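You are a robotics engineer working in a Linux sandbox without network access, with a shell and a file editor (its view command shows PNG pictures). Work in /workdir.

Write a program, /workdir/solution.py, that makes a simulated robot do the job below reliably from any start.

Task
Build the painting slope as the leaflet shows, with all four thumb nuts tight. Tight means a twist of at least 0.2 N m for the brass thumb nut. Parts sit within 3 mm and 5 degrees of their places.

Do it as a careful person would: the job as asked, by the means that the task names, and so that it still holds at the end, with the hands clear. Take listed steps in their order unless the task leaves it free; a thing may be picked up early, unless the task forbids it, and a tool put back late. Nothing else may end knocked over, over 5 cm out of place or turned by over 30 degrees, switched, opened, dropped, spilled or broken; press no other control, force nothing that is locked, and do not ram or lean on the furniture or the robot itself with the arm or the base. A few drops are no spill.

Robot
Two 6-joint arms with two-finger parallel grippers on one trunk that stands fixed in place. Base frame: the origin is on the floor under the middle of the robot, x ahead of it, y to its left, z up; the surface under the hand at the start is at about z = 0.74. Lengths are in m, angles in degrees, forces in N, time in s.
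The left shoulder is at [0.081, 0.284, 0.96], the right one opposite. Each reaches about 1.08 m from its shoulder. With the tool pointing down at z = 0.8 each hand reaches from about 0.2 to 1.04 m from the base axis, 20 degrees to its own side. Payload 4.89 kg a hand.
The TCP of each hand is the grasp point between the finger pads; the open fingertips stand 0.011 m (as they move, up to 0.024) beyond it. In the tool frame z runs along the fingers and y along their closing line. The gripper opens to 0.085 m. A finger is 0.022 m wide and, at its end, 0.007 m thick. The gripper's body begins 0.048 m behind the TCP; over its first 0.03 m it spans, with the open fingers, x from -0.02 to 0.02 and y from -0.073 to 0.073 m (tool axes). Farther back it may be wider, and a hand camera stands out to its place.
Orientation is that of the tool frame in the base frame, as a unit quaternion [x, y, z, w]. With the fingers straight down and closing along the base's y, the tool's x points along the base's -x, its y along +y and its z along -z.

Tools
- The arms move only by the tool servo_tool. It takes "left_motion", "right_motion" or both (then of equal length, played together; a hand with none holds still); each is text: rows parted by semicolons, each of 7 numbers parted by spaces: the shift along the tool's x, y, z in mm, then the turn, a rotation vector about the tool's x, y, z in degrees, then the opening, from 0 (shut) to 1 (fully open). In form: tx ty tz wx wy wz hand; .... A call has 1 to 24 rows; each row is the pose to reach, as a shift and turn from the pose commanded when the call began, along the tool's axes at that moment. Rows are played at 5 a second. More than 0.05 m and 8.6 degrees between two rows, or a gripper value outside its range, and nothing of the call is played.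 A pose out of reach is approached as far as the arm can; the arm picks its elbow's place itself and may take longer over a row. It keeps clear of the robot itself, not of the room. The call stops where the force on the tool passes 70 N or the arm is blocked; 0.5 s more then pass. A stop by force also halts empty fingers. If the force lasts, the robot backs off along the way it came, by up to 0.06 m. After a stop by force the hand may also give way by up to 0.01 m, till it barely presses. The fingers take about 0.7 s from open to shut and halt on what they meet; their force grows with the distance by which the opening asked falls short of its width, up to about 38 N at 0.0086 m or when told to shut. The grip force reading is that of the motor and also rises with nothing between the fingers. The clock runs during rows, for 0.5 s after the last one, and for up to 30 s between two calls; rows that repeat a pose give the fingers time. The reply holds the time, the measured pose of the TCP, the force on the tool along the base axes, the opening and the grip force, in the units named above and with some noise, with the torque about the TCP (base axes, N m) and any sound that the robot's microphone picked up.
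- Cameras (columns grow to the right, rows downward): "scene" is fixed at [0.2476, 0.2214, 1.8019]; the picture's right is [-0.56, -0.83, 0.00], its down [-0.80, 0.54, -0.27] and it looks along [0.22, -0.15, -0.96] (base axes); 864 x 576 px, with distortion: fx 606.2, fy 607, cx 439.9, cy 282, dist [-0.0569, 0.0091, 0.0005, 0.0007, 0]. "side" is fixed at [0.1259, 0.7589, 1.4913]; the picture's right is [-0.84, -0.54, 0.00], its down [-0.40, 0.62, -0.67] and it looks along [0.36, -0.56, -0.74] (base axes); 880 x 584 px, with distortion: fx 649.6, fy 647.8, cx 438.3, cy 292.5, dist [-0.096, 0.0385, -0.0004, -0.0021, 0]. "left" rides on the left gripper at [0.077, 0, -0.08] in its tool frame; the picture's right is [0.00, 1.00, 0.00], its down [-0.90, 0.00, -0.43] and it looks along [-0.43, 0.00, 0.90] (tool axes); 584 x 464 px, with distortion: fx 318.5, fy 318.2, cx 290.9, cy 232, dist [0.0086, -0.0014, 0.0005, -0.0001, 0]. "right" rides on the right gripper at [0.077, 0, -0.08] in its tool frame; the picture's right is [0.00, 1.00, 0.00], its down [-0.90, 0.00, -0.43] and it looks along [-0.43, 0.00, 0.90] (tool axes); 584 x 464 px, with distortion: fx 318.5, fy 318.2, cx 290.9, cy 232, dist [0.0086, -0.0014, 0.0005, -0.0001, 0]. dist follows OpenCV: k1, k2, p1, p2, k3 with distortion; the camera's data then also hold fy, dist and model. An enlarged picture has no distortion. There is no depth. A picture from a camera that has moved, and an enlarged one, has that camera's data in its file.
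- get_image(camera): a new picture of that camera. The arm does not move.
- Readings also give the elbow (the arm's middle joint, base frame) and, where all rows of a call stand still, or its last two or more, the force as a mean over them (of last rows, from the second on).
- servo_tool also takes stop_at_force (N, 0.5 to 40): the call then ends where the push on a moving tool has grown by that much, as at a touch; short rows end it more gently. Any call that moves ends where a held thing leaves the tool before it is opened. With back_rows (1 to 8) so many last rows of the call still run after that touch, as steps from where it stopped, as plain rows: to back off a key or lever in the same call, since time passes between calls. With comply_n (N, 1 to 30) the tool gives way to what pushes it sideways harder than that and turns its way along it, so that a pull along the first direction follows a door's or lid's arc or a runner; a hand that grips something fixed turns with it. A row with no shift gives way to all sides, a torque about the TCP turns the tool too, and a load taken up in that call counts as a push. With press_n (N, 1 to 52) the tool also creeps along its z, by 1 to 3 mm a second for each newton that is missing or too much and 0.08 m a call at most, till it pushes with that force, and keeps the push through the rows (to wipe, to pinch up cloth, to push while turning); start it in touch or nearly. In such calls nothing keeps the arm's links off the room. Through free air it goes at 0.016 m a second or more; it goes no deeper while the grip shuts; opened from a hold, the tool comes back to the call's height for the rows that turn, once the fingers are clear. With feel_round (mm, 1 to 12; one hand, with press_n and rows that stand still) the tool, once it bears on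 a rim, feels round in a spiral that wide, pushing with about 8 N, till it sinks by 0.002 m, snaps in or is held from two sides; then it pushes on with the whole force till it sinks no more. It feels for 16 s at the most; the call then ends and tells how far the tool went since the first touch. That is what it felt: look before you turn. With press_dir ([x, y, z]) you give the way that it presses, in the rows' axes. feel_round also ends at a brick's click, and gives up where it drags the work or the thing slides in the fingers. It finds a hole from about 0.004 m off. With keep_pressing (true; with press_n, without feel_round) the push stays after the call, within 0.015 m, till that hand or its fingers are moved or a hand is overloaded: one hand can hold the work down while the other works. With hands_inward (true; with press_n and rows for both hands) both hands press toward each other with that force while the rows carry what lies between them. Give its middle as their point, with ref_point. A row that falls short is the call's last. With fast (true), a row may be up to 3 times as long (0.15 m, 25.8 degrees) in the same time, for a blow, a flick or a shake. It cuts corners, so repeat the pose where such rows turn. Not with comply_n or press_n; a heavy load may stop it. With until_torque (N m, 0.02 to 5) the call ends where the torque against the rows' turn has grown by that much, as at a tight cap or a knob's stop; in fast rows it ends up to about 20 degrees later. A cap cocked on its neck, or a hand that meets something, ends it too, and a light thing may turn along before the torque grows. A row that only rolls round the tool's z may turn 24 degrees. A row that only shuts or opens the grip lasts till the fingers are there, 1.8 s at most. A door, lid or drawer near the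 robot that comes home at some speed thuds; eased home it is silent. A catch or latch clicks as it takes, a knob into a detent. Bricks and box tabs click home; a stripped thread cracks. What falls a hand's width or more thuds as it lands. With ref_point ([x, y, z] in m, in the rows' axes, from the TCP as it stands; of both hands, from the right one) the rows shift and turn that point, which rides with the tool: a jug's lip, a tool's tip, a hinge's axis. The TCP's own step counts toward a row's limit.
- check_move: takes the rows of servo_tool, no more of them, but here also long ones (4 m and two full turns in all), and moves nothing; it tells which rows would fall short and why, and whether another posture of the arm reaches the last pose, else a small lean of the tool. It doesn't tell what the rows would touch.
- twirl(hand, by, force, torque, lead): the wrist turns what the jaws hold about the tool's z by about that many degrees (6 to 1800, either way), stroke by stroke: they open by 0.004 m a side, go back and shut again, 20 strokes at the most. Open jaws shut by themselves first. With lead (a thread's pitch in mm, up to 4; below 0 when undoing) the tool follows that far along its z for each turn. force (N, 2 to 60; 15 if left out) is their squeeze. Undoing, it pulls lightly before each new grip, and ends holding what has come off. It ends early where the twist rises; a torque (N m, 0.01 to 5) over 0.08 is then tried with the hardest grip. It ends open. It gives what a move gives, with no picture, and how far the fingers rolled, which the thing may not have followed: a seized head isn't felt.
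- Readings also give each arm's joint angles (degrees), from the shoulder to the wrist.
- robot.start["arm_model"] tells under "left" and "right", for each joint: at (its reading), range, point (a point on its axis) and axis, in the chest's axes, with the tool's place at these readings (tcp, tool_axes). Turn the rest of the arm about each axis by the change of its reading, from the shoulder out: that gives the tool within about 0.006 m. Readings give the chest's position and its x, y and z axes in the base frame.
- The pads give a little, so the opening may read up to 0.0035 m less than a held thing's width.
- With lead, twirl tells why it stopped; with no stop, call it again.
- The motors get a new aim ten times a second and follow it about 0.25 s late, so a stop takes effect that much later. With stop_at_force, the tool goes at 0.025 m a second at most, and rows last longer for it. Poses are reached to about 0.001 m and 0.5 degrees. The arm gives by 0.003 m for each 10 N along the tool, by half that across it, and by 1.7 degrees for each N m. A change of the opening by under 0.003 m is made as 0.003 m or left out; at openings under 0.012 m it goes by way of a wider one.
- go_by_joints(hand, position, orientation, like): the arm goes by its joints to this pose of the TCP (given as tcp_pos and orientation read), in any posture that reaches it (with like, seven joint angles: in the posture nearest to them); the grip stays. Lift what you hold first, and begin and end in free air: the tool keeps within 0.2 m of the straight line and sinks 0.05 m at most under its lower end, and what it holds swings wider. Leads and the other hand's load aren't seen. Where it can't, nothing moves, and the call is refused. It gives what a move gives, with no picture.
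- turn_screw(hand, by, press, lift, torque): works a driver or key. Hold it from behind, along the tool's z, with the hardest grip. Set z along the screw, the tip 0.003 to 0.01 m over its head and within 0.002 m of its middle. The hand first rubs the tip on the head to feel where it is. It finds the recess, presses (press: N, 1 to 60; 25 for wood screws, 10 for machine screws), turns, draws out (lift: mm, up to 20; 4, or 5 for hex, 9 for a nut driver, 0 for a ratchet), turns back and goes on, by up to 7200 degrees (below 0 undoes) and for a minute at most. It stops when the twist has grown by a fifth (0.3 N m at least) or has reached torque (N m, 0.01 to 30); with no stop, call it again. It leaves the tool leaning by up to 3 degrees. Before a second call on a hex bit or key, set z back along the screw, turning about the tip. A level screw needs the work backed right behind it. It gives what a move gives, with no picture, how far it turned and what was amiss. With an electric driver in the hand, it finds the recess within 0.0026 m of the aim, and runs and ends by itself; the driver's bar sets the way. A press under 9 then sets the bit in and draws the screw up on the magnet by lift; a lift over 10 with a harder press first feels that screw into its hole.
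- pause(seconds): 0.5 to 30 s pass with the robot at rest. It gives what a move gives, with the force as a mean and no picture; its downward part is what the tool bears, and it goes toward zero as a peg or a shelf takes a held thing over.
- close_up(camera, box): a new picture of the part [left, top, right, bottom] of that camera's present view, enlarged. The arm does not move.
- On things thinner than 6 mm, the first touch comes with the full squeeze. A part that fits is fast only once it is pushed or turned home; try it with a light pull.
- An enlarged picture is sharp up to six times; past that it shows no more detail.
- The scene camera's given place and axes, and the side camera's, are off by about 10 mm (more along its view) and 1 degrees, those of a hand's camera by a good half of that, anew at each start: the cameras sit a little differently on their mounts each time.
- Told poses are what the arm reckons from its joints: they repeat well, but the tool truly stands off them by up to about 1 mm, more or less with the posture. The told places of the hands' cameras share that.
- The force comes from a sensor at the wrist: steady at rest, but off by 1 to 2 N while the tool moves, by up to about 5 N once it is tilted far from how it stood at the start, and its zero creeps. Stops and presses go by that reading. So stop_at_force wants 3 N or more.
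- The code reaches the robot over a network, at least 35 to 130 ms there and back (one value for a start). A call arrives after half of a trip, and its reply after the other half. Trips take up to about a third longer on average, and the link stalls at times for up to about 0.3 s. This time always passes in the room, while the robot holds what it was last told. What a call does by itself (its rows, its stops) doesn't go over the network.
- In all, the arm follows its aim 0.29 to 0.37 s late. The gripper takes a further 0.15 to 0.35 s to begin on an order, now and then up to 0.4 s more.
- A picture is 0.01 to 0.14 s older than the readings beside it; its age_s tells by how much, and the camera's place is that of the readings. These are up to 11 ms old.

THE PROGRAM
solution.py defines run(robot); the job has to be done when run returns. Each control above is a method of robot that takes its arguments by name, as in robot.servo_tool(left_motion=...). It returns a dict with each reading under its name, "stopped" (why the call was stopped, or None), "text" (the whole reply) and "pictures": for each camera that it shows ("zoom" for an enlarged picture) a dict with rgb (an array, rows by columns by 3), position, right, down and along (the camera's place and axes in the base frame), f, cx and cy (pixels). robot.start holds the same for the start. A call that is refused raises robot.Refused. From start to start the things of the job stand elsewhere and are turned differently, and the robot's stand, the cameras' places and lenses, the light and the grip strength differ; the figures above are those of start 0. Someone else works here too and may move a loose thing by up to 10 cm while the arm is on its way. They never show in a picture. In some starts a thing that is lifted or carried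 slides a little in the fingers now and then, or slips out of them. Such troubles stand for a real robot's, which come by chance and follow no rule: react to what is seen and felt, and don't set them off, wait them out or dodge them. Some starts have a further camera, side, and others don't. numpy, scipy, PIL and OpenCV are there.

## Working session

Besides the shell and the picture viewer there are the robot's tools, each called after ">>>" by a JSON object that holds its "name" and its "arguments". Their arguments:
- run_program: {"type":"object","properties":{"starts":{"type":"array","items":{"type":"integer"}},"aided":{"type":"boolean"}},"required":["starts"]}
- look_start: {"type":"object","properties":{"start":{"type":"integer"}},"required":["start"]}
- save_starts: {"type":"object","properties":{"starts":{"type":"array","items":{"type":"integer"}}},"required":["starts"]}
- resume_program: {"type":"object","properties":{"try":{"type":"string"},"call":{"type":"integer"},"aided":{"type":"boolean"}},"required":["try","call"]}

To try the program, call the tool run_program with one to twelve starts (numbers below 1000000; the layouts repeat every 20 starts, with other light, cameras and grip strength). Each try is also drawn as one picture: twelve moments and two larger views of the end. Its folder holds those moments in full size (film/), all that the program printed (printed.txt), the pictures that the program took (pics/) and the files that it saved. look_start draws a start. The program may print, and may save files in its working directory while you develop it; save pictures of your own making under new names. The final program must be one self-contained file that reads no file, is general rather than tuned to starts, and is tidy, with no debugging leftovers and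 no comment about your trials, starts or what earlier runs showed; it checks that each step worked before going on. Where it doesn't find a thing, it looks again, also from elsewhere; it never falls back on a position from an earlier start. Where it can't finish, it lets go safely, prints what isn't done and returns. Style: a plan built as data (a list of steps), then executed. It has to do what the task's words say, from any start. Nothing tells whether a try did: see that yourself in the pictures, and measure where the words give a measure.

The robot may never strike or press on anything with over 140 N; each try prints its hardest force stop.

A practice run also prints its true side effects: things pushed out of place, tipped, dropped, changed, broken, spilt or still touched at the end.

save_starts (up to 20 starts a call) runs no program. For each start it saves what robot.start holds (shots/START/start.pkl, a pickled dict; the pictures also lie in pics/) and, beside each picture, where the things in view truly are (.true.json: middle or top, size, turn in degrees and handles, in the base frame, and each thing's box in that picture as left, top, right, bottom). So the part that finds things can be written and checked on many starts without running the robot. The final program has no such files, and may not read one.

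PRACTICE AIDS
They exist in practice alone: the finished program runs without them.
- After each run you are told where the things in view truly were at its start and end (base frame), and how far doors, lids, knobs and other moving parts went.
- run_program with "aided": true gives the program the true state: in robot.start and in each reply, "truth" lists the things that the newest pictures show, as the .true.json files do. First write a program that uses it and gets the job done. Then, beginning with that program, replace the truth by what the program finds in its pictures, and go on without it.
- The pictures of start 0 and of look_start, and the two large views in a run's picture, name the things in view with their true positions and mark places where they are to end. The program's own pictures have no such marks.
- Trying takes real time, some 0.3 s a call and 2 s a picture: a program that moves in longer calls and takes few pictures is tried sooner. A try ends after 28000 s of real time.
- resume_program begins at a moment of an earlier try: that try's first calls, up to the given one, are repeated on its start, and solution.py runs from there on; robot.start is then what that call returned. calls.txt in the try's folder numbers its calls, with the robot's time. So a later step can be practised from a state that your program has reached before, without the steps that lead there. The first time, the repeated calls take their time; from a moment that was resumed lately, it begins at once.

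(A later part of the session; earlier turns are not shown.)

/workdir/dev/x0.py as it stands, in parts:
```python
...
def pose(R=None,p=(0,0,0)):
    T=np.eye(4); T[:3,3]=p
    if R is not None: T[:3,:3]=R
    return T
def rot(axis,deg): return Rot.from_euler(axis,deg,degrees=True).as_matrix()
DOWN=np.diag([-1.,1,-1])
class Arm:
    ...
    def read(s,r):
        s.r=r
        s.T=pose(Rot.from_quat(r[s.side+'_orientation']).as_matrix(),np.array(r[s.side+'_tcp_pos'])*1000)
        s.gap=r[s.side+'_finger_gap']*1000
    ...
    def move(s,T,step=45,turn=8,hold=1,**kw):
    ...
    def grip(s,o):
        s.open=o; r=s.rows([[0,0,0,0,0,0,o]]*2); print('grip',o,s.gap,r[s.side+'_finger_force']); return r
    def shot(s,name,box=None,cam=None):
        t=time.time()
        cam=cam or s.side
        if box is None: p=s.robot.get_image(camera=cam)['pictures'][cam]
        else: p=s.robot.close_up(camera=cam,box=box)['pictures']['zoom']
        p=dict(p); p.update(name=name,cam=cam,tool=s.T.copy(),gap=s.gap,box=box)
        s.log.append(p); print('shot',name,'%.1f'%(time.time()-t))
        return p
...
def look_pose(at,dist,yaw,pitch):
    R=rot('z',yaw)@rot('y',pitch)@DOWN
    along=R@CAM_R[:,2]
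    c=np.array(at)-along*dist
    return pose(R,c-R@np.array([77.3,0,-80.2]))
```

>>> {"name": "run_program", "arguments": {"starts": [0]}}

```text
start 0: the program ran to its end; ended at 58 s after 61 calls; force stops 0; side effects: none; picture: runs/003_start0/film.png
truly, at the start (base frame, m): slope base middle [0.565, 0.105, 0.758], turned -90.0 degrees; sloping cheek middle [0.55, -0.07, 0.793], turned -90.0 degrees; sloping cheek middle [0.55, -0.125, 0.793], turned -90.0 degrees; notched tie bar middle [0.55, -0.175, 0.761], turned 0.0 degrees; beech slat middle [0.54, 0.268, 0.753], turned 0.0 degrees; beech slat middle [0.54, 0.317, 0.753], turned 0.0 degrees; beech slat middle [0.54, 0.366, 0.753], turned 0.0 degrees; beech slat middle [0.54, 0.415, 0.753], turned 0.0 degrees; beech slat middle [0.461, 0.486, 0.753], turned 171.0 degrees; thick ledge middle [0.415, 0.105, 0.761], turned -90.0 degrees; thin rail middle [0.322, 0.246, 0.751], turned -92.0 degrees; brass thumb nut middle [0.4, -0.23, 0.756], turned 90.0 degrees; brass thumb nut middle [0.348, -0.138, 0.756], turned -74.0 degrees; brass thumb nut middle [0.53, -0.23, 0.756], turned 90.0 degrees; brass thumb nut middle [0.661, -0.214, 0.756], turned -143.0 degrees; blue painting shirt middle [0.545, 0.65, 0.77], its own corners (two of the hem, then the upper outer ends) [[0.622, 0.629, 0.742], [0.556, 0.679, 0.744], [0.557, 0.736, 0.741], [0.6, 0.561, 0.741]], the middle of its top edge [0.446, 0.675, 0.749], 18% lying open
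truly, at the end (base frame, m): slope base middle [0.565, 0.105, 0.758], turned -90.0 degrees; sloping cheek middle [0.55, -0.07, 0.793], turned -90.0 degrees; sloping cheek middle [0.55, -0.125, 0.793], turned -90.0 degrees; notched tie bar middle [0.55, -0.175, 0.761], turned 0.0 degrees; beech slat middle [0.54, 0.268, 0.753], turned 0.0 degrees; beech slat middle [0.54, 0.317, 0.753], turned 0.0 degrees; beech slat middle [0.54, 0.366, 0.753], turned 0.0 degrees; beech slat middle [0.54, 0.415, 0.753], turned 0.0 degrees; beech slat middle [0.461, 0.486, 0.753], turned 171.0 degrees; thick ledge middle [0.415, 0.105, 0.761], turned -90.0 degrees; thin rail middle [0.322, 0.246, 0.751], turned -92.0 degrees; brass thumb nut middle [0.4, -0.23, 0.756], turned 90.0 degrees; brass thumb nut middle [0.348, -0.138, 0.756], turned -74.0 degrees; brass thumb nut middle [0.53, -0.23, 0.756], turned 90.0 degrees; brass thumb nut middle [0.661, -0.214, 0.756], turned -143.0 degrees; grey drawing board middle [0.51, 0.11, 0.748], turned -90.0 degrees
0.11] F [-0.5, -0.6, -0.6] dt 1.2
shot base6 0.6
move right [565.3 105.  896.1] err [ 0.36  0.9  -0.63] [ 0.1  -0.13  0.12] F [-1.0, -0.7, -0.5] dt 0.6
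grip 1 85.3 0.1
shot fing1.00 0.6
shot fingz1.00 0.5
grip 0.75 64.5 0.1
shot fing0.75 0.5
shot fingz0.75 0.4
grip 0.5 42.0 0.0
shot fing0.50 0.6
shot fingz0.50 0.5
grip 0.25 21.2 0.1
shot fing0.25 0.9
shot fingz0.25 0.6
grip 0.0 0.0 28.7
shot fing0.00 0.6
shot fingz0.00 0.5
grip 1 84.8 0.1
move right [ 531.5 -100.   986.5] err [-0.79 -0.9  -0.  ] [-0.24  0.33  0.09] F [-0.5, -0.6, -0.4] dt 0.8
move right [ 497.7 -100.   980.3] err [-0.13 -0.2   0.94] [ 0.   -0.11  0.11] F [0.1, 0.0, 0.3] dt 0.9
move right [ 561.6 -100.   918.6] err [0.89 0.4  0.13] [ 0.29 -0.18 -0.42] F [-0.7, -0.6, -0.3] dt 0.5
shot cheek0 0.6
shot cheek0_0 0.5
shot cheek0_1 0.4
shot cheek0_2 0.4
shot cheek0_3 0.4
move right [550.  -47.7 980.3] err [ 0.47  0.9  -0.86] [0.08 0.08 0.16] F [-0.3, -0.5, 0.0] dt 2.4
move right [550.  -26.2 896. ] err [0.22 0.4  0.41] [ 0.03 -0.07 -0.25] F [-0.5, -1.4, 1.2] dt 1.0
shot cheek1 1.1
shot cheek1_0 0.5
shot cheek1_1 0.4
shot cheek1_2 0.5
shot cheek1_3 0.4
move right [513.  -63.  980.3] err [ 0.42 -0.85 -0.36] [-0.39 -0.34  0.03] F [-0.1, 0.3, -0.1] dt 0.8
move right [519.  -69.  911.4] err [-0.29 -0.35  0.4 ] [0.49 0.36 0.16] F [-0.3, 0.7, 0.5] dt 0.5
shot cheek2 1.0
shot cheek2_0 0.5
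shot cheek2_1 0.4
shot cheek2_2 0.5
shot cheek2_3 0.5
move right [ 550.  -152.3  980.3] err [-0.53  0.5  -0.36] [ 0.32 -0.   -0.16] F [-0.6, 0.6, -0.3] dt 1.6
move right [ 550.  -173.8  896. ] err [0.25 0.1  0.72] [ 0.16 -0.32 -0.04] F [-0.1, 1.5, -0.2] dt 0.6
shot cheek3 1.1
shot cheek3_0 0.5
shot cheek3_1 0.4
shot cheek3_2 0.4
shot cheek3_3 0.5
time_s: 57.5
left_tcp_pos: [0.5, 0.5197, 1.0804]
left_orientation: [0.001, 1.0, -0.001, 0.001]
left_ft_force: [-0.5, 0.0, 0.6]
left_torque: [0.01, -0.06, 0.0]
left_finger_gap: 0.0853
left_finger_force: 0.0
left_joint angles: [-30.1, -7.7, 0.0, 106.3, 98.6, 89.9, -30.2]
left_elbow: [0.0139, 0.3851, 1.381]
right_tcp_pos: [0.5499, -0.1737, 0.8952]
right_orientation: [-0.69, 0.69, 0.154, 0.156]
right_ft_force: [-0.1, 1.5, -0.2]
right_torque: [-0.21, -0.11, -0.01]
right_finger_gap: 0.0848
right_finger_force: 0.0
right_joint angles: [1.0, 13.4, 0.0, 118.2, 132.4, 64.7, -88.8]
right_elbow: [0.159, -0.4111, 1.373]
right joints allow a turn about the tool's z of: [260.0, -80.0]
chest position: [-0.0, 0.0002, 0.9601]
chest axes: [[1.0, 0.0, 0.0], [0.0, 1.0, -0.0001], [0.0, 0.0001, 1.0]]
```

```bash
cd /workdir && ls runs/003_start0/pics/*.png | tr '\n' ' ' | sed 's#runs/003_start0/pics/##g'; cat > dev/dump.py <<'EOF'
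import sys,pickle
from PIL import Image, ImageDraw
log=pickle.load(open(sys.argv[1],'rb')); out=sys.argv[2]; cols=int(sys.argv[3]); sc=float(sys.argv[4]); names=sys.argv[5:]
vs=[v for n in names for v in log if v['name']==n or (n.endswith('*') and v['name'].startswith(n[:-1]))]
w=int(max(v['rgb'].shape[1] for v in vs)*sc);h=int(max(v['rgb'].shape[0] for v in vs)*sc)
W=Image.new('RGB',(w*cols,h*((len(vs)+cols-1)//cols)))
for k,v in enumerate(vs):
    i=Image.fromarray(v['rgb']); i=i.resize((int(i.width*sc),int(i.height*sc)),Image.LANCZOS); ImageDraw.Draw(i).text((3,3),v['name'],fill=(255,0,255)); W.paste(i,((k%cols)*w,(k//cols)*h))
W.save(out)
EOF
python3 dev/dump.py runs/003_start0/log.pkl /tmp/a.png 3 1 base0 base3 base4 fing0.25 fingz1.00 fingz0.00 cheek0 cheek1 cheek3
```

```text
000_left.png 000_right.png 000_scene.png 000_side.png 003_right.png 006_right.png 008_right.png 011_right.png 013_right.png 016_right.png 018_right.png 022_right.png 023_zoom.png 025_right.png 026_zoom.png 028_right.png 029_zoom.png 032_right.png 033_zoom.png 035_right.png 036_zoom.png 042_right.png 043_zoom.png 044_zoom.png 045_zoom.png 046_zoom.png 050_right.png 051_zoom.png 052_zoom.png 053_zoom.png 054_zoom.png 058_right.png 059_zoom.png 060_zoom.png 061_zoom.png 062_zoom.png 066_right.png 067_zoom.png 068_zoom.png 069_zoom.png 070_zoom.png 
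```

View /tmp/a.png

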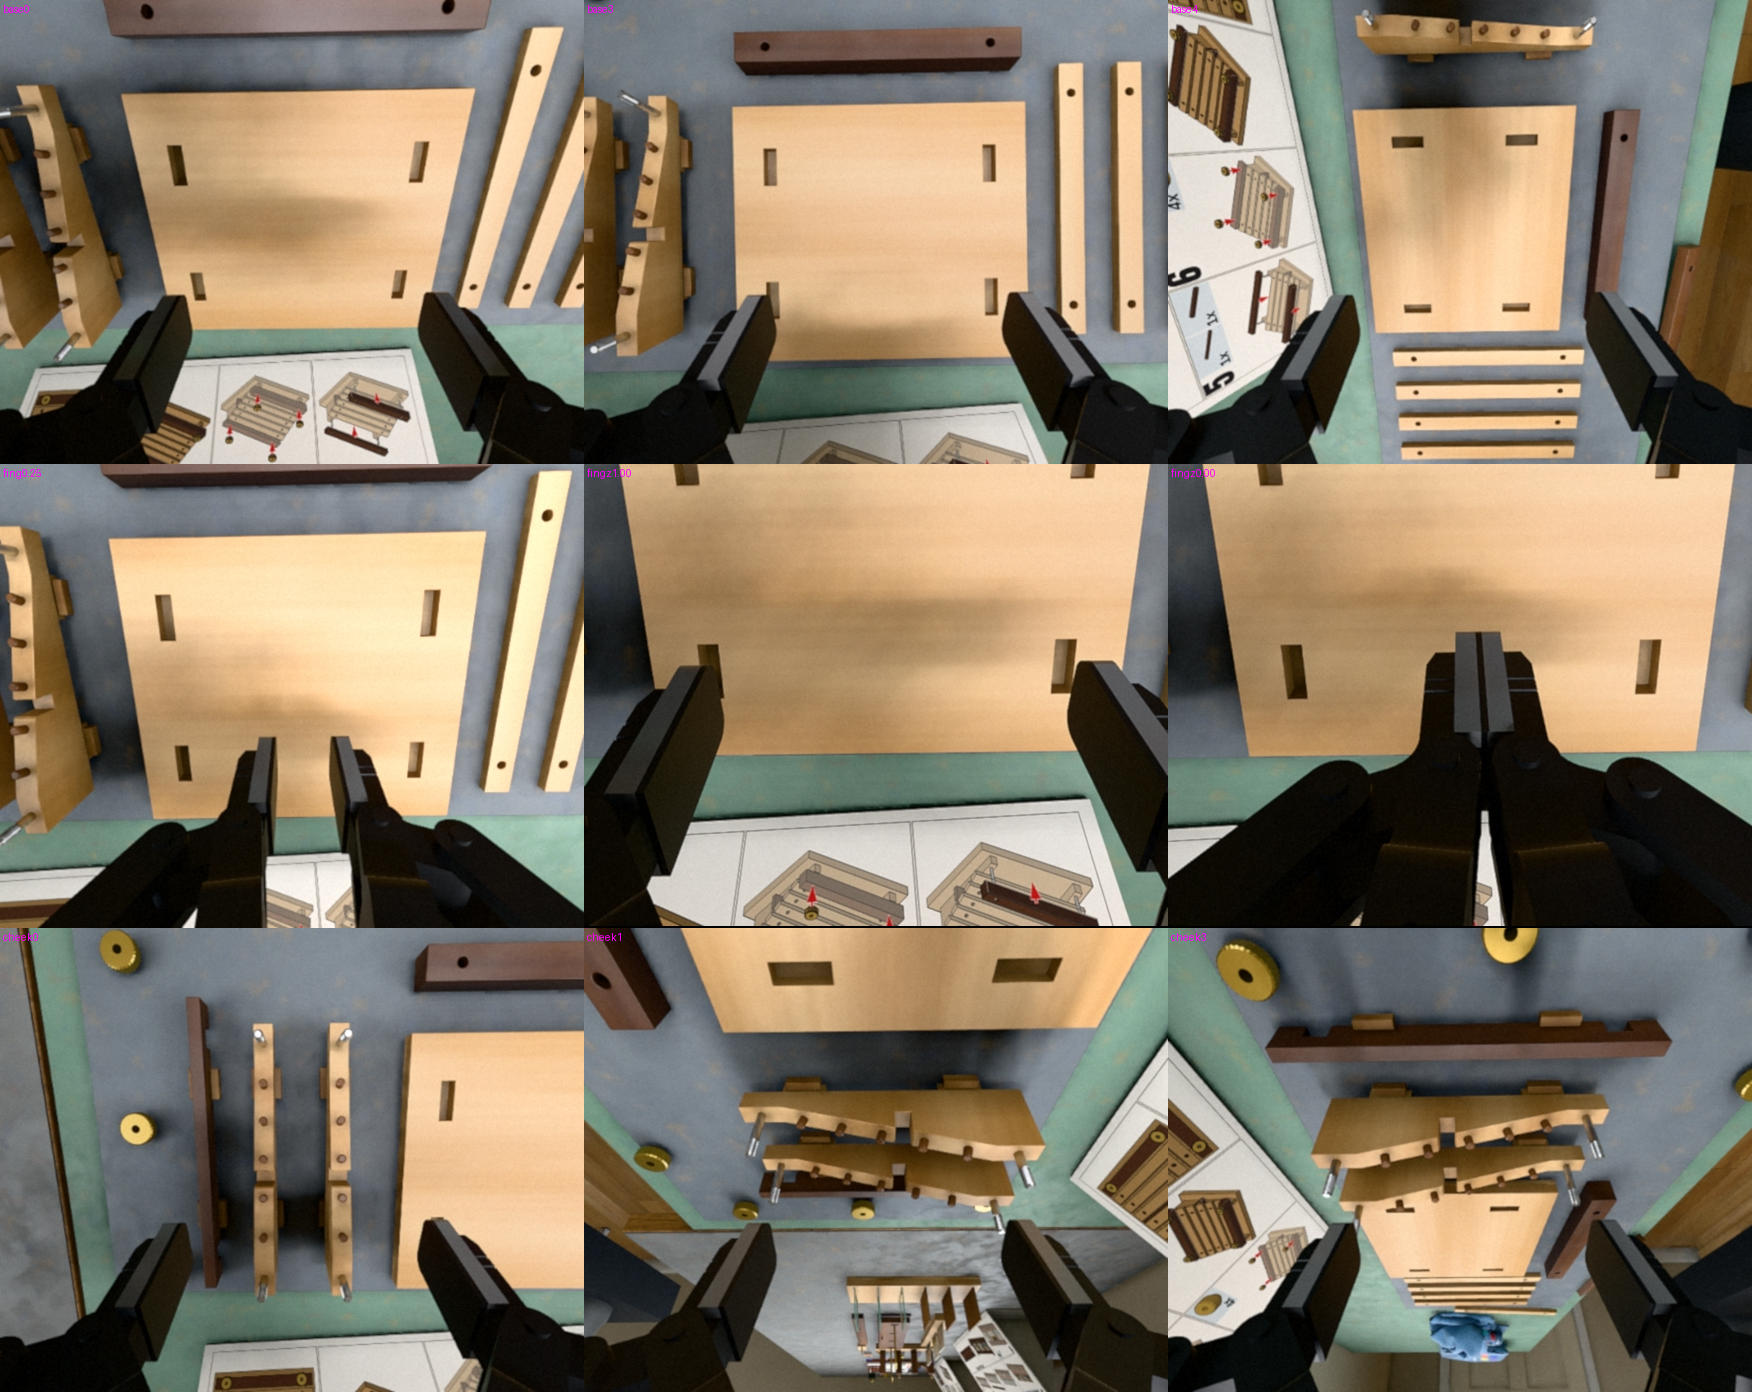

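```bash
cd /workdir && cat > dev/fit0.py <<'EOF'
import numpy as np, cv2, pickle
from scipy.spatial.transform import Rotation as Rot
from scipy.optimize import least_squares
from x0 import pose, rot
def tw(x): return pose(Rot.from_rotvec(x[3:],degrees=True).as_matrix(),x[:3])
def told(v): 
    R=np.array([v['right'],v['down'],v['along']]).T
    U,_,Vt=np.linalg.svd(R); return pose(U@Vt,np.array(v['position'])*1000)
def proj(v,C,P):
    Q=(P-C[:3,3])@C[:3,:3]; x=Q[:,0]/Q[:,2]; y=Q[:,1]/Q[:,2]
    if 'dist' in v:
        k1,k2,p1,p2,k3=v['dist']; r=x*x+y*y; s=1+k1*r+k2*r*r
        x,y=x*s+2*p1*x*y+p2*(r+2*x*x), y*s+p1*(r+2*y*y)+2*p2*x*y
    return np.c_[v['f']*x+v['cx'],v.get('fy',v['f'])*y+v['cy']]
def app(T,P): return P@T[:3,:3].T+T[:3,3]
def poly(pts,step=3,margin=2):
    P=[];D=[]
    pts=np.array(pts,float)
    for a,b in zip(pts,np.roll(pts,-1,0)):
        L=np.linalg.norm(b-a); n=max(2,int(L/step))
        for t in np.linspace(margin/L,1-margin/L,n): P.append(a+(b-a)*t); D.append((b-a)/L)
    return np.array(P),np.array(D)
def search(v,C,P,D,rng,off=0.0):
    q=proj(v,C,P); t=proj(v,C,P+D*0.1)-q; t/=np.linalg.norm(t,axis=1)[:,None]; n=np.c_[-t[:,1],t[:,0]]
    im=v.setdefault('fl',cv2.GaussianBlur(v['rgb'].astype(np.float32),(0,0),0.7))
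    s=np.arange(-rng,rng+.01,.25)
    pr=0
    for a in (-1.5,0,1.5):
        g=(q[:,None]+n[:,None]*s[None,:,None]+t[:,None]*a-off).astype(np.float32)
        pr=pr+cv2.remap(im,g[...,0],g[...,1],cv2.INTER_CUBIC)/3
    G=np.linalg.norm(pr[:,4:]-pr[:,:-4],axis=2); ss=s[2:-2]
    k=np.clip(G.argmax(1),1,len(ss)-2); i=np.arange(len(q))
    a,b,c=G[i,k-1],G[i,k],G[i,k+1]
    d=ss[k]+0.25*np.clip(0.5*(a-c)/(a-2*b+c-1e-9),-1,1)
    h,w=im.shape[:2]
    ok=(b>8)&(q[:,0]>4)&(q[:,0]<w-4)&(q[:,1]>4)&(q[:,1]<h-4)&(k>1)&(k<len(ss)-2)&(pr.sum(2).min(1)>75)
    return q+n*d[:,None],n,ok
def rectify(v,C,O,ex,ey,xr,yr,ppm):
    xs=np.arange(xr[0],xr[1],1/ppm); ys=np.arange(yr[1],yr[0],-1/ppm)
    X,Y=np.meshgrid(xs,ys); P=np.array(O)+X.reshape(-1,1)*np.array(ex)+Y.reshape(-1,1)*np.array(ey)
    q=proj(v,C,P).astype(np.float32).reshape(*X.shape,2)
    return cv2.remap(v['rgb'],q[...,0],q[...,1],cv2.INTER_CUBIC)
EOF
cat > dev/m1.py <<'EOF'
from fit0 import *
log=pickle.load(open('/workdir/runs/003_start0/log.pkl','rb'))
for v in log[:7]:
    print(np.round((np.linalg.inv(v['tool'])@told(v))[:3].ravel(),4))
vs=[v for v in log if v['name'].startswith('base')]+[v for v in log if v['name'] in('fing0.25',)]
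def model(s,slots=True):
    P,D=poly([(-120,-105,9),(120,-105,9),(120,105,9),(-120,105,9)],6)
    if slots:
      for k,(sx,sy) in enumerate([(1,1),(1,-1),(-1,1),(-1,-1)]):
        cx,cy=s[2+2*k],s[3+2*k]; a,b=s[0]/2,s[1]/2
        p,d=poly([(cx-a,cy-b,9),(cx+a,cy-b,9),(cx+a,cy+b,9),(cx-a,cy+b,9)],100,2.5)
        P=np.r_[P,p];D=np.r_[D,d]
    return P,D
B0=pose(rot('z',-90),(565,105,758))
x=np.r_[np.zeros(12),11,30,90,55,90,-55,-90,55,-90,-55]
for rng in (16,10,6,4,3,3):
    obs=[]
    for v in vs:
        P,D=model(x[12:]); B=B0@tw(x[6:12])
        obs.append(search(v,told(v)@tw(x[:6]),app(B,P),D@B[:3,:3].T,rng))
        if rng>8: obs[-1][2][-32:]=False
    def f(x):
        P,D=model(x[12:]); B=B0@tw(x[6:12])
        return np.concatenate([(((proj(v,told(v)@tw(x[:6]),app(B,P))-q)*n).sum(1))[ok] for v,(q,n,ok) in zip(vs,obs)])
    r=least_squares(f,x,loss='cauchy',f_scale=rng/8); x=r.x
    print(rng,np.round(x,2),np.median(abs(r.fun)))
print(B0@tw(x[6:12]))
np.save('/tmp/mount0.npy',x[:6])
print([np.round(np.median(abs((((proj(v,told(v)@tw(x[:6]),app(B0@tw(x[6:12]),model(x[12:])[0]))-q)*n).sum(1))[ok])),2) for v,(q,n,ok) in zip(vs,obs)])
EOF
cd dev && python3 m1.py
```

```text
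[ 1.00000e-04 -9.02300e-01 -4.31100e-01  7.70391e+01  1.00000e+00
  1.00000e-04 -1.00000e-04  4.94300e-01  1.00000e-04 -4.31100e-01
  9.02300e-01 -8.00552e+01]
[-4.00000e-04 -9.02500e-01 -4.30800e-01  7.63785e+01  1.00000e+00
  4.00000e-04 -1.60000e-03  4.36400e-01  1.60000e-03 -4.30800e-01
  9.02500e-01 -7.98757e+01]
[ 7.00000e-04 -9.02600e-01 -4.30600e-01  7.74704e+01  1.00000e+00
  4.00000e-04  7.00000e-04  3.29000e-02 -4.00000e-04 -4.30600e-01
  9.02600e-01 -8.03900e+01]
[ 5.00000e-04 -9.02400e-01 -4.30900e-01  7.69590e+01  1.00000e+00
  1.00000e-03 -9.00000e-04  6.52700e-01  1.20000e-03 -4.30900e-01
  9.02400e-01 -7.97632e+01]
[-2.00000e-04 -9.02800e-01 -4.30100e-01  7.63914e+01  1.00000e+00
  7.00000e-04 -1.90000e-03  1.59600e-01  2.00000e-03 -4.30100e-01
  9.02800e-01 -8.01837e+01]
[ 6.00000e-04 -9.02500e-01 -4.30700e-01  7.75578e+01  1.00000e+00
  1.00000e-04  1.10000e-03  7.55000e-02 -1.00000e-03 -4.30700e-01
  9.02500e-01 -8.00647e+01]
[-1.00000e-04 -9.01900e-01 -4.31900e-01  7.72357e+01  1.00000e+00
  2.00000e-04 -6.00000e-04  5.67800e-01  6.00000e-04 -4.31900e-01
  9.01900e-01 -7.99784e+01]
16 [-4.00e+00  6.80e-01 -2.78e+00 -4.00e-01 -3.00e-01  6.40e-01 -7.30e-01
  6.40e-01  2.70e-01  4.00e-02 -4.00e-02  2.50e-01  1.10e+01  3.00e+01
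  9.00e+01  5.50e+01  9.00e+01 -5.50e+01 -9.00e+01  5.50e+01 -9.00e+01
 -5.50e+01] 0.20027220930325607
10 [-4.02e+00  7.50e-01 -2.89e+00 -4.00e-01 -3.00e-01  6.10e-01 -7.10e-01
  6.20e-01  3.40e-01  7.00e-02 -4.00e-02  2.80e-01  1.10e+01  3.00e+01
  9.00e+01  5.50e+01  9.00e+01 -5.50e+01 -9.00e+01  5.50e+01 -9.00e+01
 -5.50e+01] 0.18700256642917024
6 [-4.100e+00  8.300e-01 -2.930e+00 -3.900e-01 -2.800e-01  6.200e-01
 -7.100e-01  6.300e-01  3.700e-01  6.000e-02 -5.000e-02  2.800e-01
  1.041e+01  3.049e+01  9.000e+01  5.493e+01  8.991e+01 -5.506e+01
 -8.992e+01  5.488e+01 -8.995e+01 -5.507e+01] 0.18459722214871394
4 [-4.180e+00  9.100e-01 -2.980e+00 -3.800e-01 -2.700e-01  6.200e-01
 -7.100e-01  6.500e-01  4.000e-01  5.000e-02 -5.000e-02  2.800e-01
  1.041e+01  3.049e+01  9.002e+01  5.492e+01  8.994e+01 -5.505e+01
 -8.992e+01  5.491e+01 -8.995e+01 -5.505e+01] 0.17755776929628195
3 [-4.260e+00  9.800e-01 -3.030e+00 -3.700e-01 -2.600e-01  5.900e-01
 -7.000e-01  6.700e-01  4.400e-01  4.000e-02 -6.000e-02  3.100e-01
  1.040e+01  3.049e+01  9.001e+01  5.490e+01  8.994e+01 -5.505e+01
 -8.992e+01  5.492e+01 -8.995e+01 -5.503e+01] 0.16790449909706656
3 [-4.240e+00  9.900e-01 -3.030e+00 -3.700e-01 -2.600e-01  5.900e-01
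 -7.000e-01  6.700e-01  4.400e-01  5.000e-02 -5.000e-02  3.100e-01
  1.039e+01  3.050e+01  8.999e+01  5.491e+01  8.994e+01 -5.505e+01
 -8.992e+01  5.491e+01 -8.995e+01 -5.504e+01] 0.16254347472198083
[[ 5.37489379e-03  9.99985224e-01 -8.14139429e-04  5.65669690e+02]
 [-9.99985114e-01  5.37565438e-03  9.34928904e-04  1.05699257e+02]
 [ 9.39291621e-04  8.09102166e-04  9.99999232e-01  7.58435599e+02]
 [ 0.00000000e+00  0.00000000e+00  0.00000000e+00  1.00000000e+00]]
[np.float64(0.36), np.float64(0.11), np.float64(0.3), np.float64(0.22), np.float64(0.12), np.float64(0.15), np.float64(0.09), np.float64(0.14)]
```

```bash
cd /workdir/dev && cat > m2.py <<'EOF'
from fit0 import *
log={v['name']:v for v in pickle.load(open('/workdir/runs/003_start0/log.pkl','rb'))}
M=tw(np.load('/tmp/mount0.npy'))
def mos(names,O,ex,ey,xr,yr,ppm):
    out=None
    for n in names:
        v=log[n]; im=rectify(v,told(v)@M,O,ex,ey,xr,yr,ppm)
        m=cv2.erode((im.sum(2)>0).astype(np.uint8),np.ones((9,9)))>0
        if out is None: out=im
        else: out[m]=im[m]
    return out
def grid(im,xr,yr,ppm,step=10):
    im=im.copy()
    for x in range(int(np.ceil(xr[0]/step))*step,int(xr[1]),step):
        for y in range(int(np.ceil(yr[0]/step))*step,int(yr[1]),step):
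            cv2.drawMarker(im,(int((x-xr[0])*ppm),int((yr[1]-y)*ppm)),(255,0,255),cv2.MARKER_CROSS,6)
        cv2.putText(im,str(x),(int((x-xr[0])*ppm)-8,im.shape[0]-4),0,.4,(0,255,255))
    for y in range(int(np.ceil(yr[0]/step))*step,int(yr[1]),step): cv2.putText(im,str(y),(0,int((yr[1]-y)*ppm)+4),0,.4,(0,255,255))
    return im
if __name__=='__main__':
  xr=(-105,105);yr=(-8,95)
  a=mos(['cheek1','cheek1_0','cheek1_1','cheek1_2','cheek1_3'],(550.5,-62.4,749.4),(1,0,0),(0,0,1),xr,yr,8)
  b=mos(['cheek3','cheek3_0','cheek3_1','cheek3_2','cheek3_3'],(550.5,-131.4,749.4),(1,0,0),(0,0,1),xr,yr,8)
  cv2.imwrite('/tmp/a.png',np.vstack([grid(a,xr,yr,8),grid(b,xr,yr,8)])[...,::-1])
EOF
python3 m2.py
```

```text
(no output)
```

View /tmp/a.png

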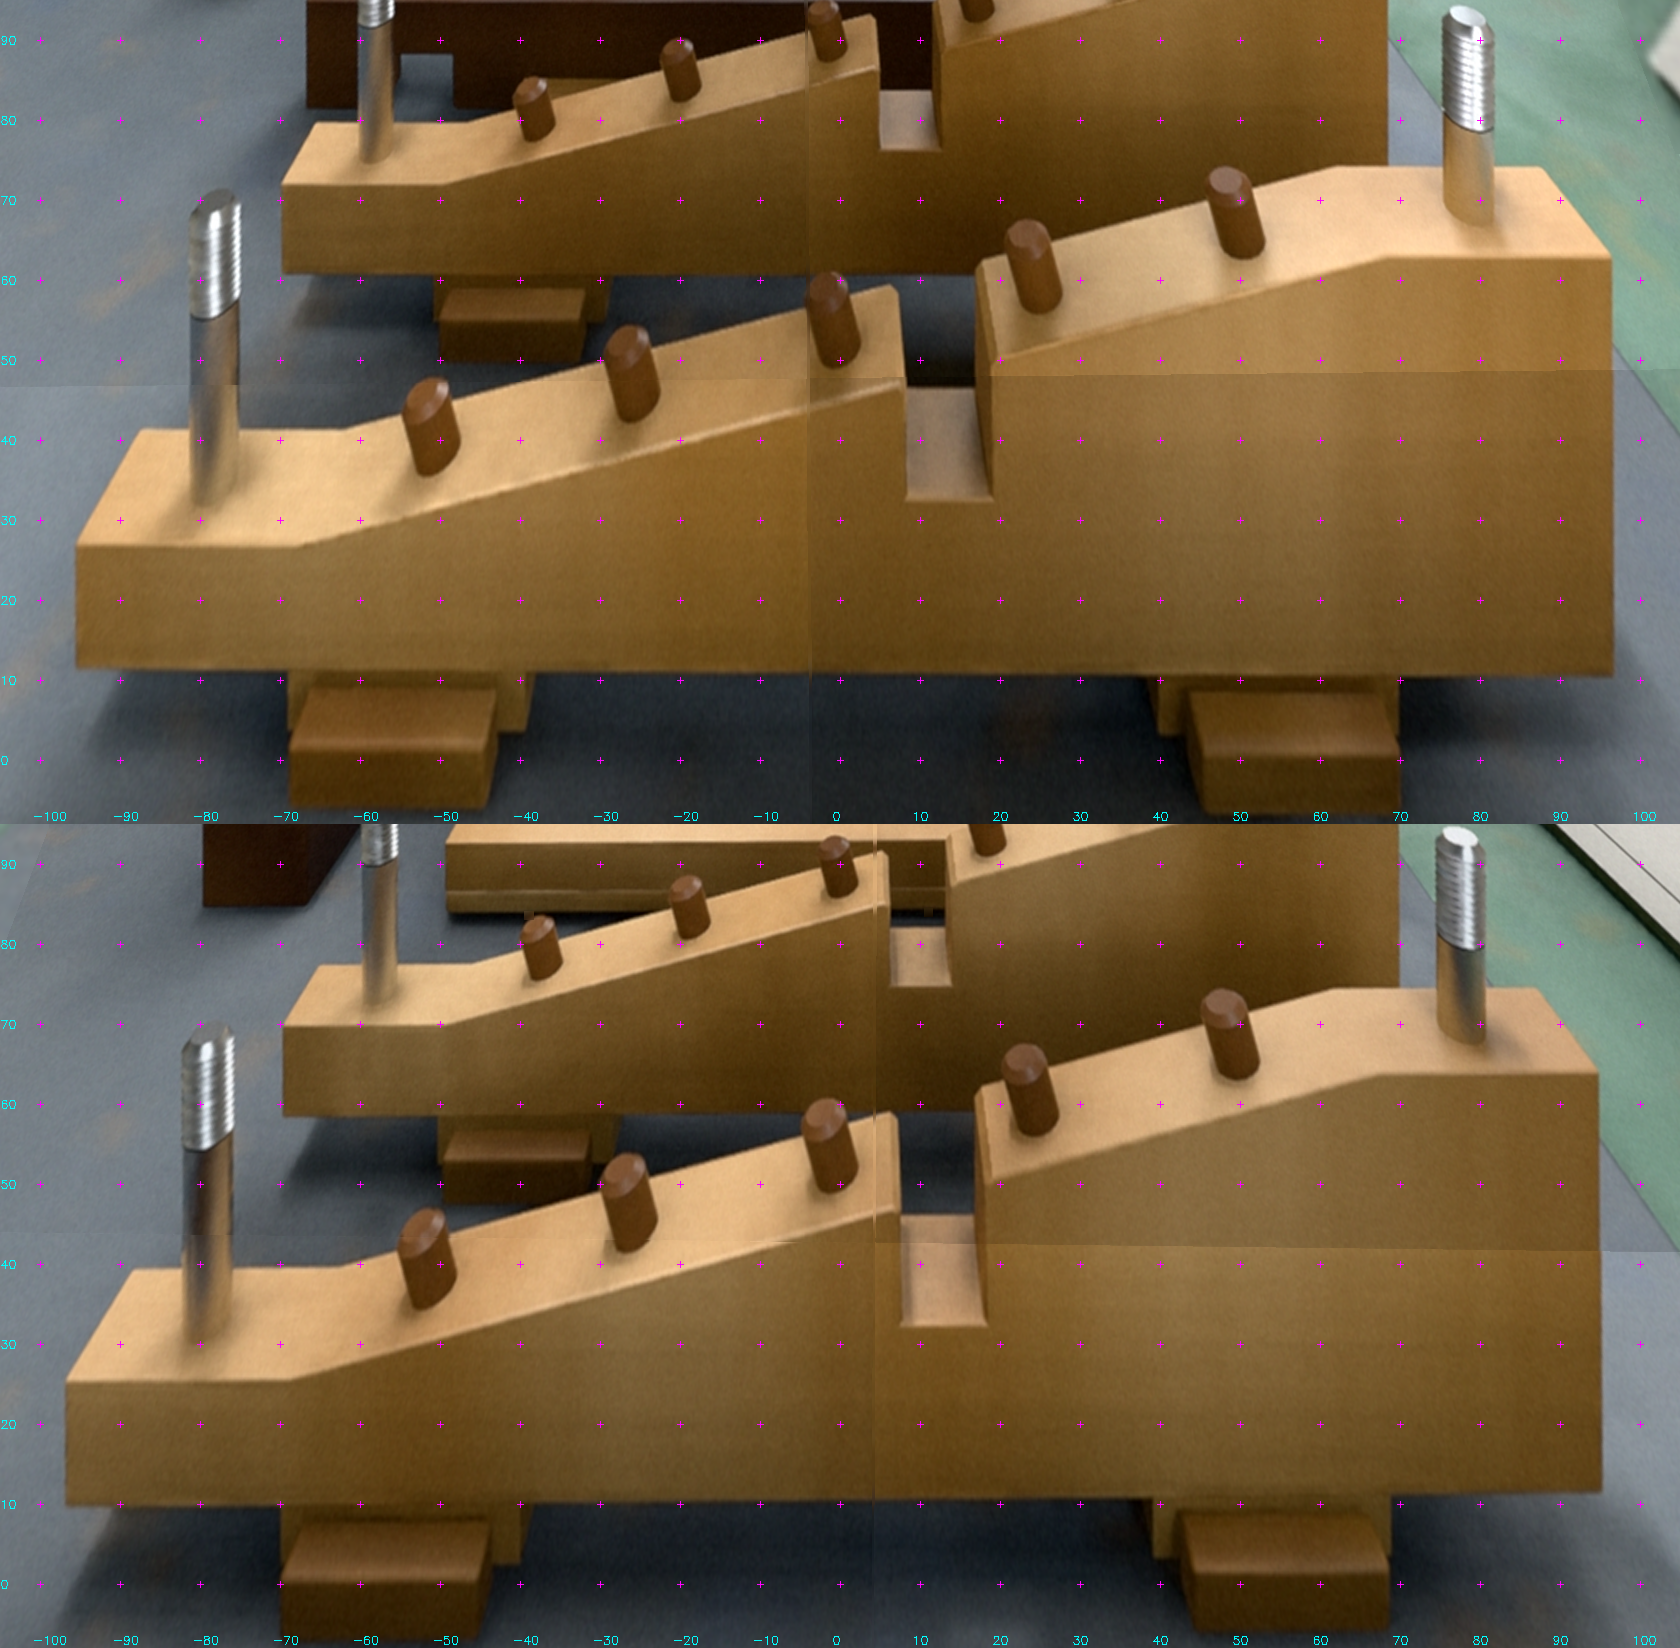

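```bash
cd /workdir && cat > solution.py <<'EOF'
import sys; sys.path.insert(0,'/workdir/dev')
from x0 import *
def tip(g): return 11+np.sqrt(57.49**2-(g/2-5.7)**2)-44
def run(robot):
    log=[]
    L=Arm(robot,'left',log); R=Arm(robot,'right',log)
    # settling
    for T in (pose(DOWN,(550,-70,950)),pose(DOWN,(551,-70,950)),pose(DOWN,(551,-70.3,950)),pose(DOWN,(551,-70,900))):
        R.move(T)
        for k in range(3):
            r=robot.pause(seconds=0.5); R.read(r); print('   ',r['right_tcp_pos'],r['right_orientation'],r['right_ft_force'])
    def show(name,G,w,lift,views,boxes):
        R.open=(w+14)/85
        up=G.copy(); up[2,3]=900
        R.move(up); R.move(G,step=20,hold=3); R.grip(0); print(R.r['text'].split('right_tcp')[1][:230].replace('\n',' '))
        R.move(G@pose(None,(0,0,-30)),step=10); R.move(up); robot.pause(seconds=0.5)
        R.shot(name+'_own'); R.shot(name+'_ownz',[146,0,438,232]); R.shot(name+'_ownz2',[146,232,438,464])
        S=lift; R.move(S,hold=3); robot.pause(seconds=0.5)
        for i,(at,d,y,p) in enumerate(views):
            L.move(look_pose(at,d,y,p),hold=3); robot.pause(seconds=0.5); L.shot(name+'%d'%i); log[-1]['other']=R.T.copy(); log[-1]['ogap']=R.gap
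            for j,b in enumerate(boxes): L.shot(name+'%d_%d'%(i,j),b); log[-1]['other']=R.T.copy()
        R.move(up); R.move(G@pose(None,(0,0,-30))); R.move(G,step=8,hold=2,stop_at_force=8); R.grip((w+14)/85); R.move(up)
    L.move(look_pose((550,0,1000),330,-90,-60))
    B=[[100,120,292,272],[292,120,484,272],[196,150,388,302]]
    show('cheek',pose(DOWN,(550+5,-70,749+20+tip(14))),14,pose(rot('x',20)@DOWN,(550,0,1020)),[((550,10,990),230,-90,-60)],B)
    show('tie',pose(DOWN,(550,-175,749+8+tip(10))),10,pose(rot('x',20)@DOWN,(550,0,1010)),[((550,10,990),230,-90,-60)],B)
    show('nut',pose(DOWN,(530,-230,749+2+tip(26))),26,pose(rot('x',80)@DOWN,(550,0,1000)),[((550,20,1000),170,-90,-60)],[[243,193,341,271]])
    pickle.dump(log,open('log.pkl','wb'))
EOF
```

```text
(no output)
```

>>> {"name": "run_program", "arguments": {"starts": [0], "aided": true}}

```text
start 0: the program ran to its end; ended at 97 s after 81 calls; force stops 0; side effects: none; picture: runs/004_start0/film.png
truly, at the start (base frame, m): slope base middle [0.565, 0.105, 0.758], turned -90.0 degrees; sloping cheek middle [0.55, -0.07, 0.793], turned -90.0 degrees; sloping cheek middle [0.55, -0.125, 0.793], turned -90.0 degrees; notched tie bar middle [0.55, -0.175, 0.761], turned 0.0 degrees; beech slat middle [0.54, 0.268, 0.753], turned 0.0 degrees; beech slat middle [0.54, 0.317, 0.753], turned 0.0 degrees; beech slat middle [0.54, 0.366, 0.753], turned 0.0 degrees; beech slat middle [0.54, 0.415, 0.753], turned 0.0 degrees; beech slat middle [0.461, 0.486, 0.753], turned 171.0 degrees; thick ledge middle [0.415, 0.105, 0.761], turned -90.0 degrees; thin rail middle [0.322, 0.246, 0.751], turned -92.0 degrees; brass thumb nut middle [0.4, -0.23, 0.756], turned 90.0 degrees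; brass thumb nut middle [0.348, -0.138, 0.756], turned -74.0 degrees; brass thumb nut middle [0.53, -0.23, 0.756], turned 90.0 degrees; brass thumb nut middle [0.661, -0.214, 0.756], turned -143.0 degrees; blue painting shirt middle [0.545, 0.65, 0.77], its own corners (two of the hem, then the upper outer ends) [[0.622, 0.629, 0.742], [0.556, 0.679, 0.744], [0.557, 0.736, 0.741], [0.6, 0.561, 0.741]], the middle of its top edge [0.446, 0.675, 0.749], 18% lying open
truly, at the end (base frame, m): slope base middle [0.565, 0.105, 0.758], turned -90.0 degrees; sloping cheek middle [0.55, -0.07, 0.793], turned -90.0 degrees; sloping cheek middle [0.55, -0.125, 0.793], turned -90.0 degrees; notched tie bar middle [0.551, -0.175, 0.761], turned 0.0 degrees; beech slat middle [0.54, 0.268, 0.753], turned 0.0 degrees; beech slat middle [0.54, 0.317, 0.753], turned 0.0 degrees; beech slat middle [0.54, 0.366, 0.753], turned 0.0 degrees; beech slat middle [0.54, 0.415, 0.753], turned 0.0 degrees; beech slat middle [0.461, 0.486, 0.753], turned 171.0 degrees; thick ledge middle [0.415, 0.105, 0.761], turned -90.0 degrees; thin rail middle [0.322, 0.246, 0.751], turned -92.0 degrees; brass thumb nut middle [0.4, -0.23, 0.756], turned 90.0 degrees; brass thumb nut middle [0.348, -0.138, 0.756], turned -74.0 degrees; brass thumb nut middle [0.53, -0.23, 0.756], turned 91.0 degrees; brass thumb nut middle [0.661, -0.214, 0.756], turned -143.0 degrees; grey drawing board middle [0.51, 0.11, 0.748], turned -90.0 degrees
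.0, -0.002, 0.002] right_ft_force: [-0.3, 0.6, 0.1] right_mean force: [-0.17, 0.51, 0.2] right_torque: [-0.06, -0.04, 0.0] right_finger_gap: 0.0101 right_finger_force: 38.2
move right [ 550.  -175.   811.5] err [ 0.   -0.4   0.19] [0.   0.34 0.  ] F [-0.1, 0.0, -0.7] dt 1.5
move right [ 550. -175.  900.] err [-0.2  0.  -0.1] [-0.11  0.    0.  ] F [-0.2, -0.2, -0.5] dt 0.9
shot tie_own 0.6
shot tie_ownz 0.4
shot tie_ownz2 0.5
move right [ 550.    0. 1010.] err [ 0.4  -0.38 -0.14] [-0.15 -0.02  0.11] F [-0.2, 0.9, -1.1] dt 1.5
move left [ 550.   131.2 1034.5] err [ 0.33  0.1  -0.6 ] [0.26 0.09 0.13] F [1.1, 0.9, 0.1] dt 0.8
shot tie0 0.6
shot tie0_0 0.4
shot tie0_1 0.4
shot tie0_2 0.5
move right [ 550. -175.  900.] err [-0.2  0.  -0.1] [ 0.23 -0.23 -0.11] F [-0.3, 0.3, 0.0] dt 1.3
move right [ 550.  -175.   811.5] err [-0.2  -0.2   0.19] [-0.11  0.11 -0.11] F [0.0, 0.2, -0.7] dt 1.3
move right [ 550.  -175.   781.5] err [-0.8   0.3  -0.51] [-0.11 -0.11 -0.11] F [-0.1, 0.9, 0.9] dt 1.7
grip 0.2823529411764706 23.900000000000002 0.1
move right [ 550. -175.  900.] err [0.7 0.2 0.6] [ 0.23 -0.11  0.34] F [-0.4, 0.0, -0.7] dt 1.0
move right [ 530. -230.  900.] err [-0.4 -0.5 -0.1] [-0.46  0.11 -0.23] F [-0.4, 0.4, -0.3] dt 0.5
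move right [ 530. -230.  775.] err [ 0.   -0.5   0.22] [ 0.34  0.   -0.23] F [-0.3, 0.3, 0.4] dt 1.0
grip 0 26.0 37.9
_pos: [0.53, -0.2305, 0.7749] right_orientation: [0.003, 1.0, -0.003, 0.0] right_ft_force: [-0.3, 0.4, 0.2] right_mean force: [-0.45, 0.28, 0.12] right_torque: [-0.05, -0.05, 0.0] right_finger_gap: 0.026 right_finger_force: 37.9 r
move right [ 530. -230.  805.] err [0.5  0.   0.12] [ 0.34  0.11 -0.23] F [-0.2, 0.4, -0.7] dt 1.1
move right [ 530. -230.  900.] err [ 0.   0.  -0.1] [-0.23 -0.23 -0.23] F [0.3, -0.3, -0.9] dt 0.9
shot nut_own 0.9
shot nut_ownz 0.4
shot nut_ownz2 0.4
move right [ 550.    0. 1000.] err [-0.9   0.65 -0.93] [-0.18 -0.15  0.18] F [-0.8, 4.2, -1.8] dt 1.9
move left [ 550.    81.4 1039.9] err [-0.25  0.    0.19] [ 0.03 -0.34 -0.11] F [0.7, 0.7, -1.2] dt 0.9
shot nut0 0.6
shot nut0_0 0.5
move right [ 530. -230.  900.] err [-0.2 -0.1 -0.2] [0.23 0.   0.11] F [0.0, 0.2, -0.1] dt 1.8
move right [ 530. -230.  805.] err [-0.2   0.   -0.08] [-0.23  0.11  0.11] F [-0.3, 0.2, -0.7] dt 0.8
move right [ 530. -230.  775.] err [0.   0.5  0.32] [ 0.11 -0.34 -0.34] F [0.0, 0.0, -0.4] dt 1.7
grip 0.47058823529411764 39.9 0.0
move right [ 530. -230.  900.] err [ 0.   0.1 -0.2] [0.11 0.11 0.  ] F [0.2, 0.2, -0.2] dt 0.5
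```

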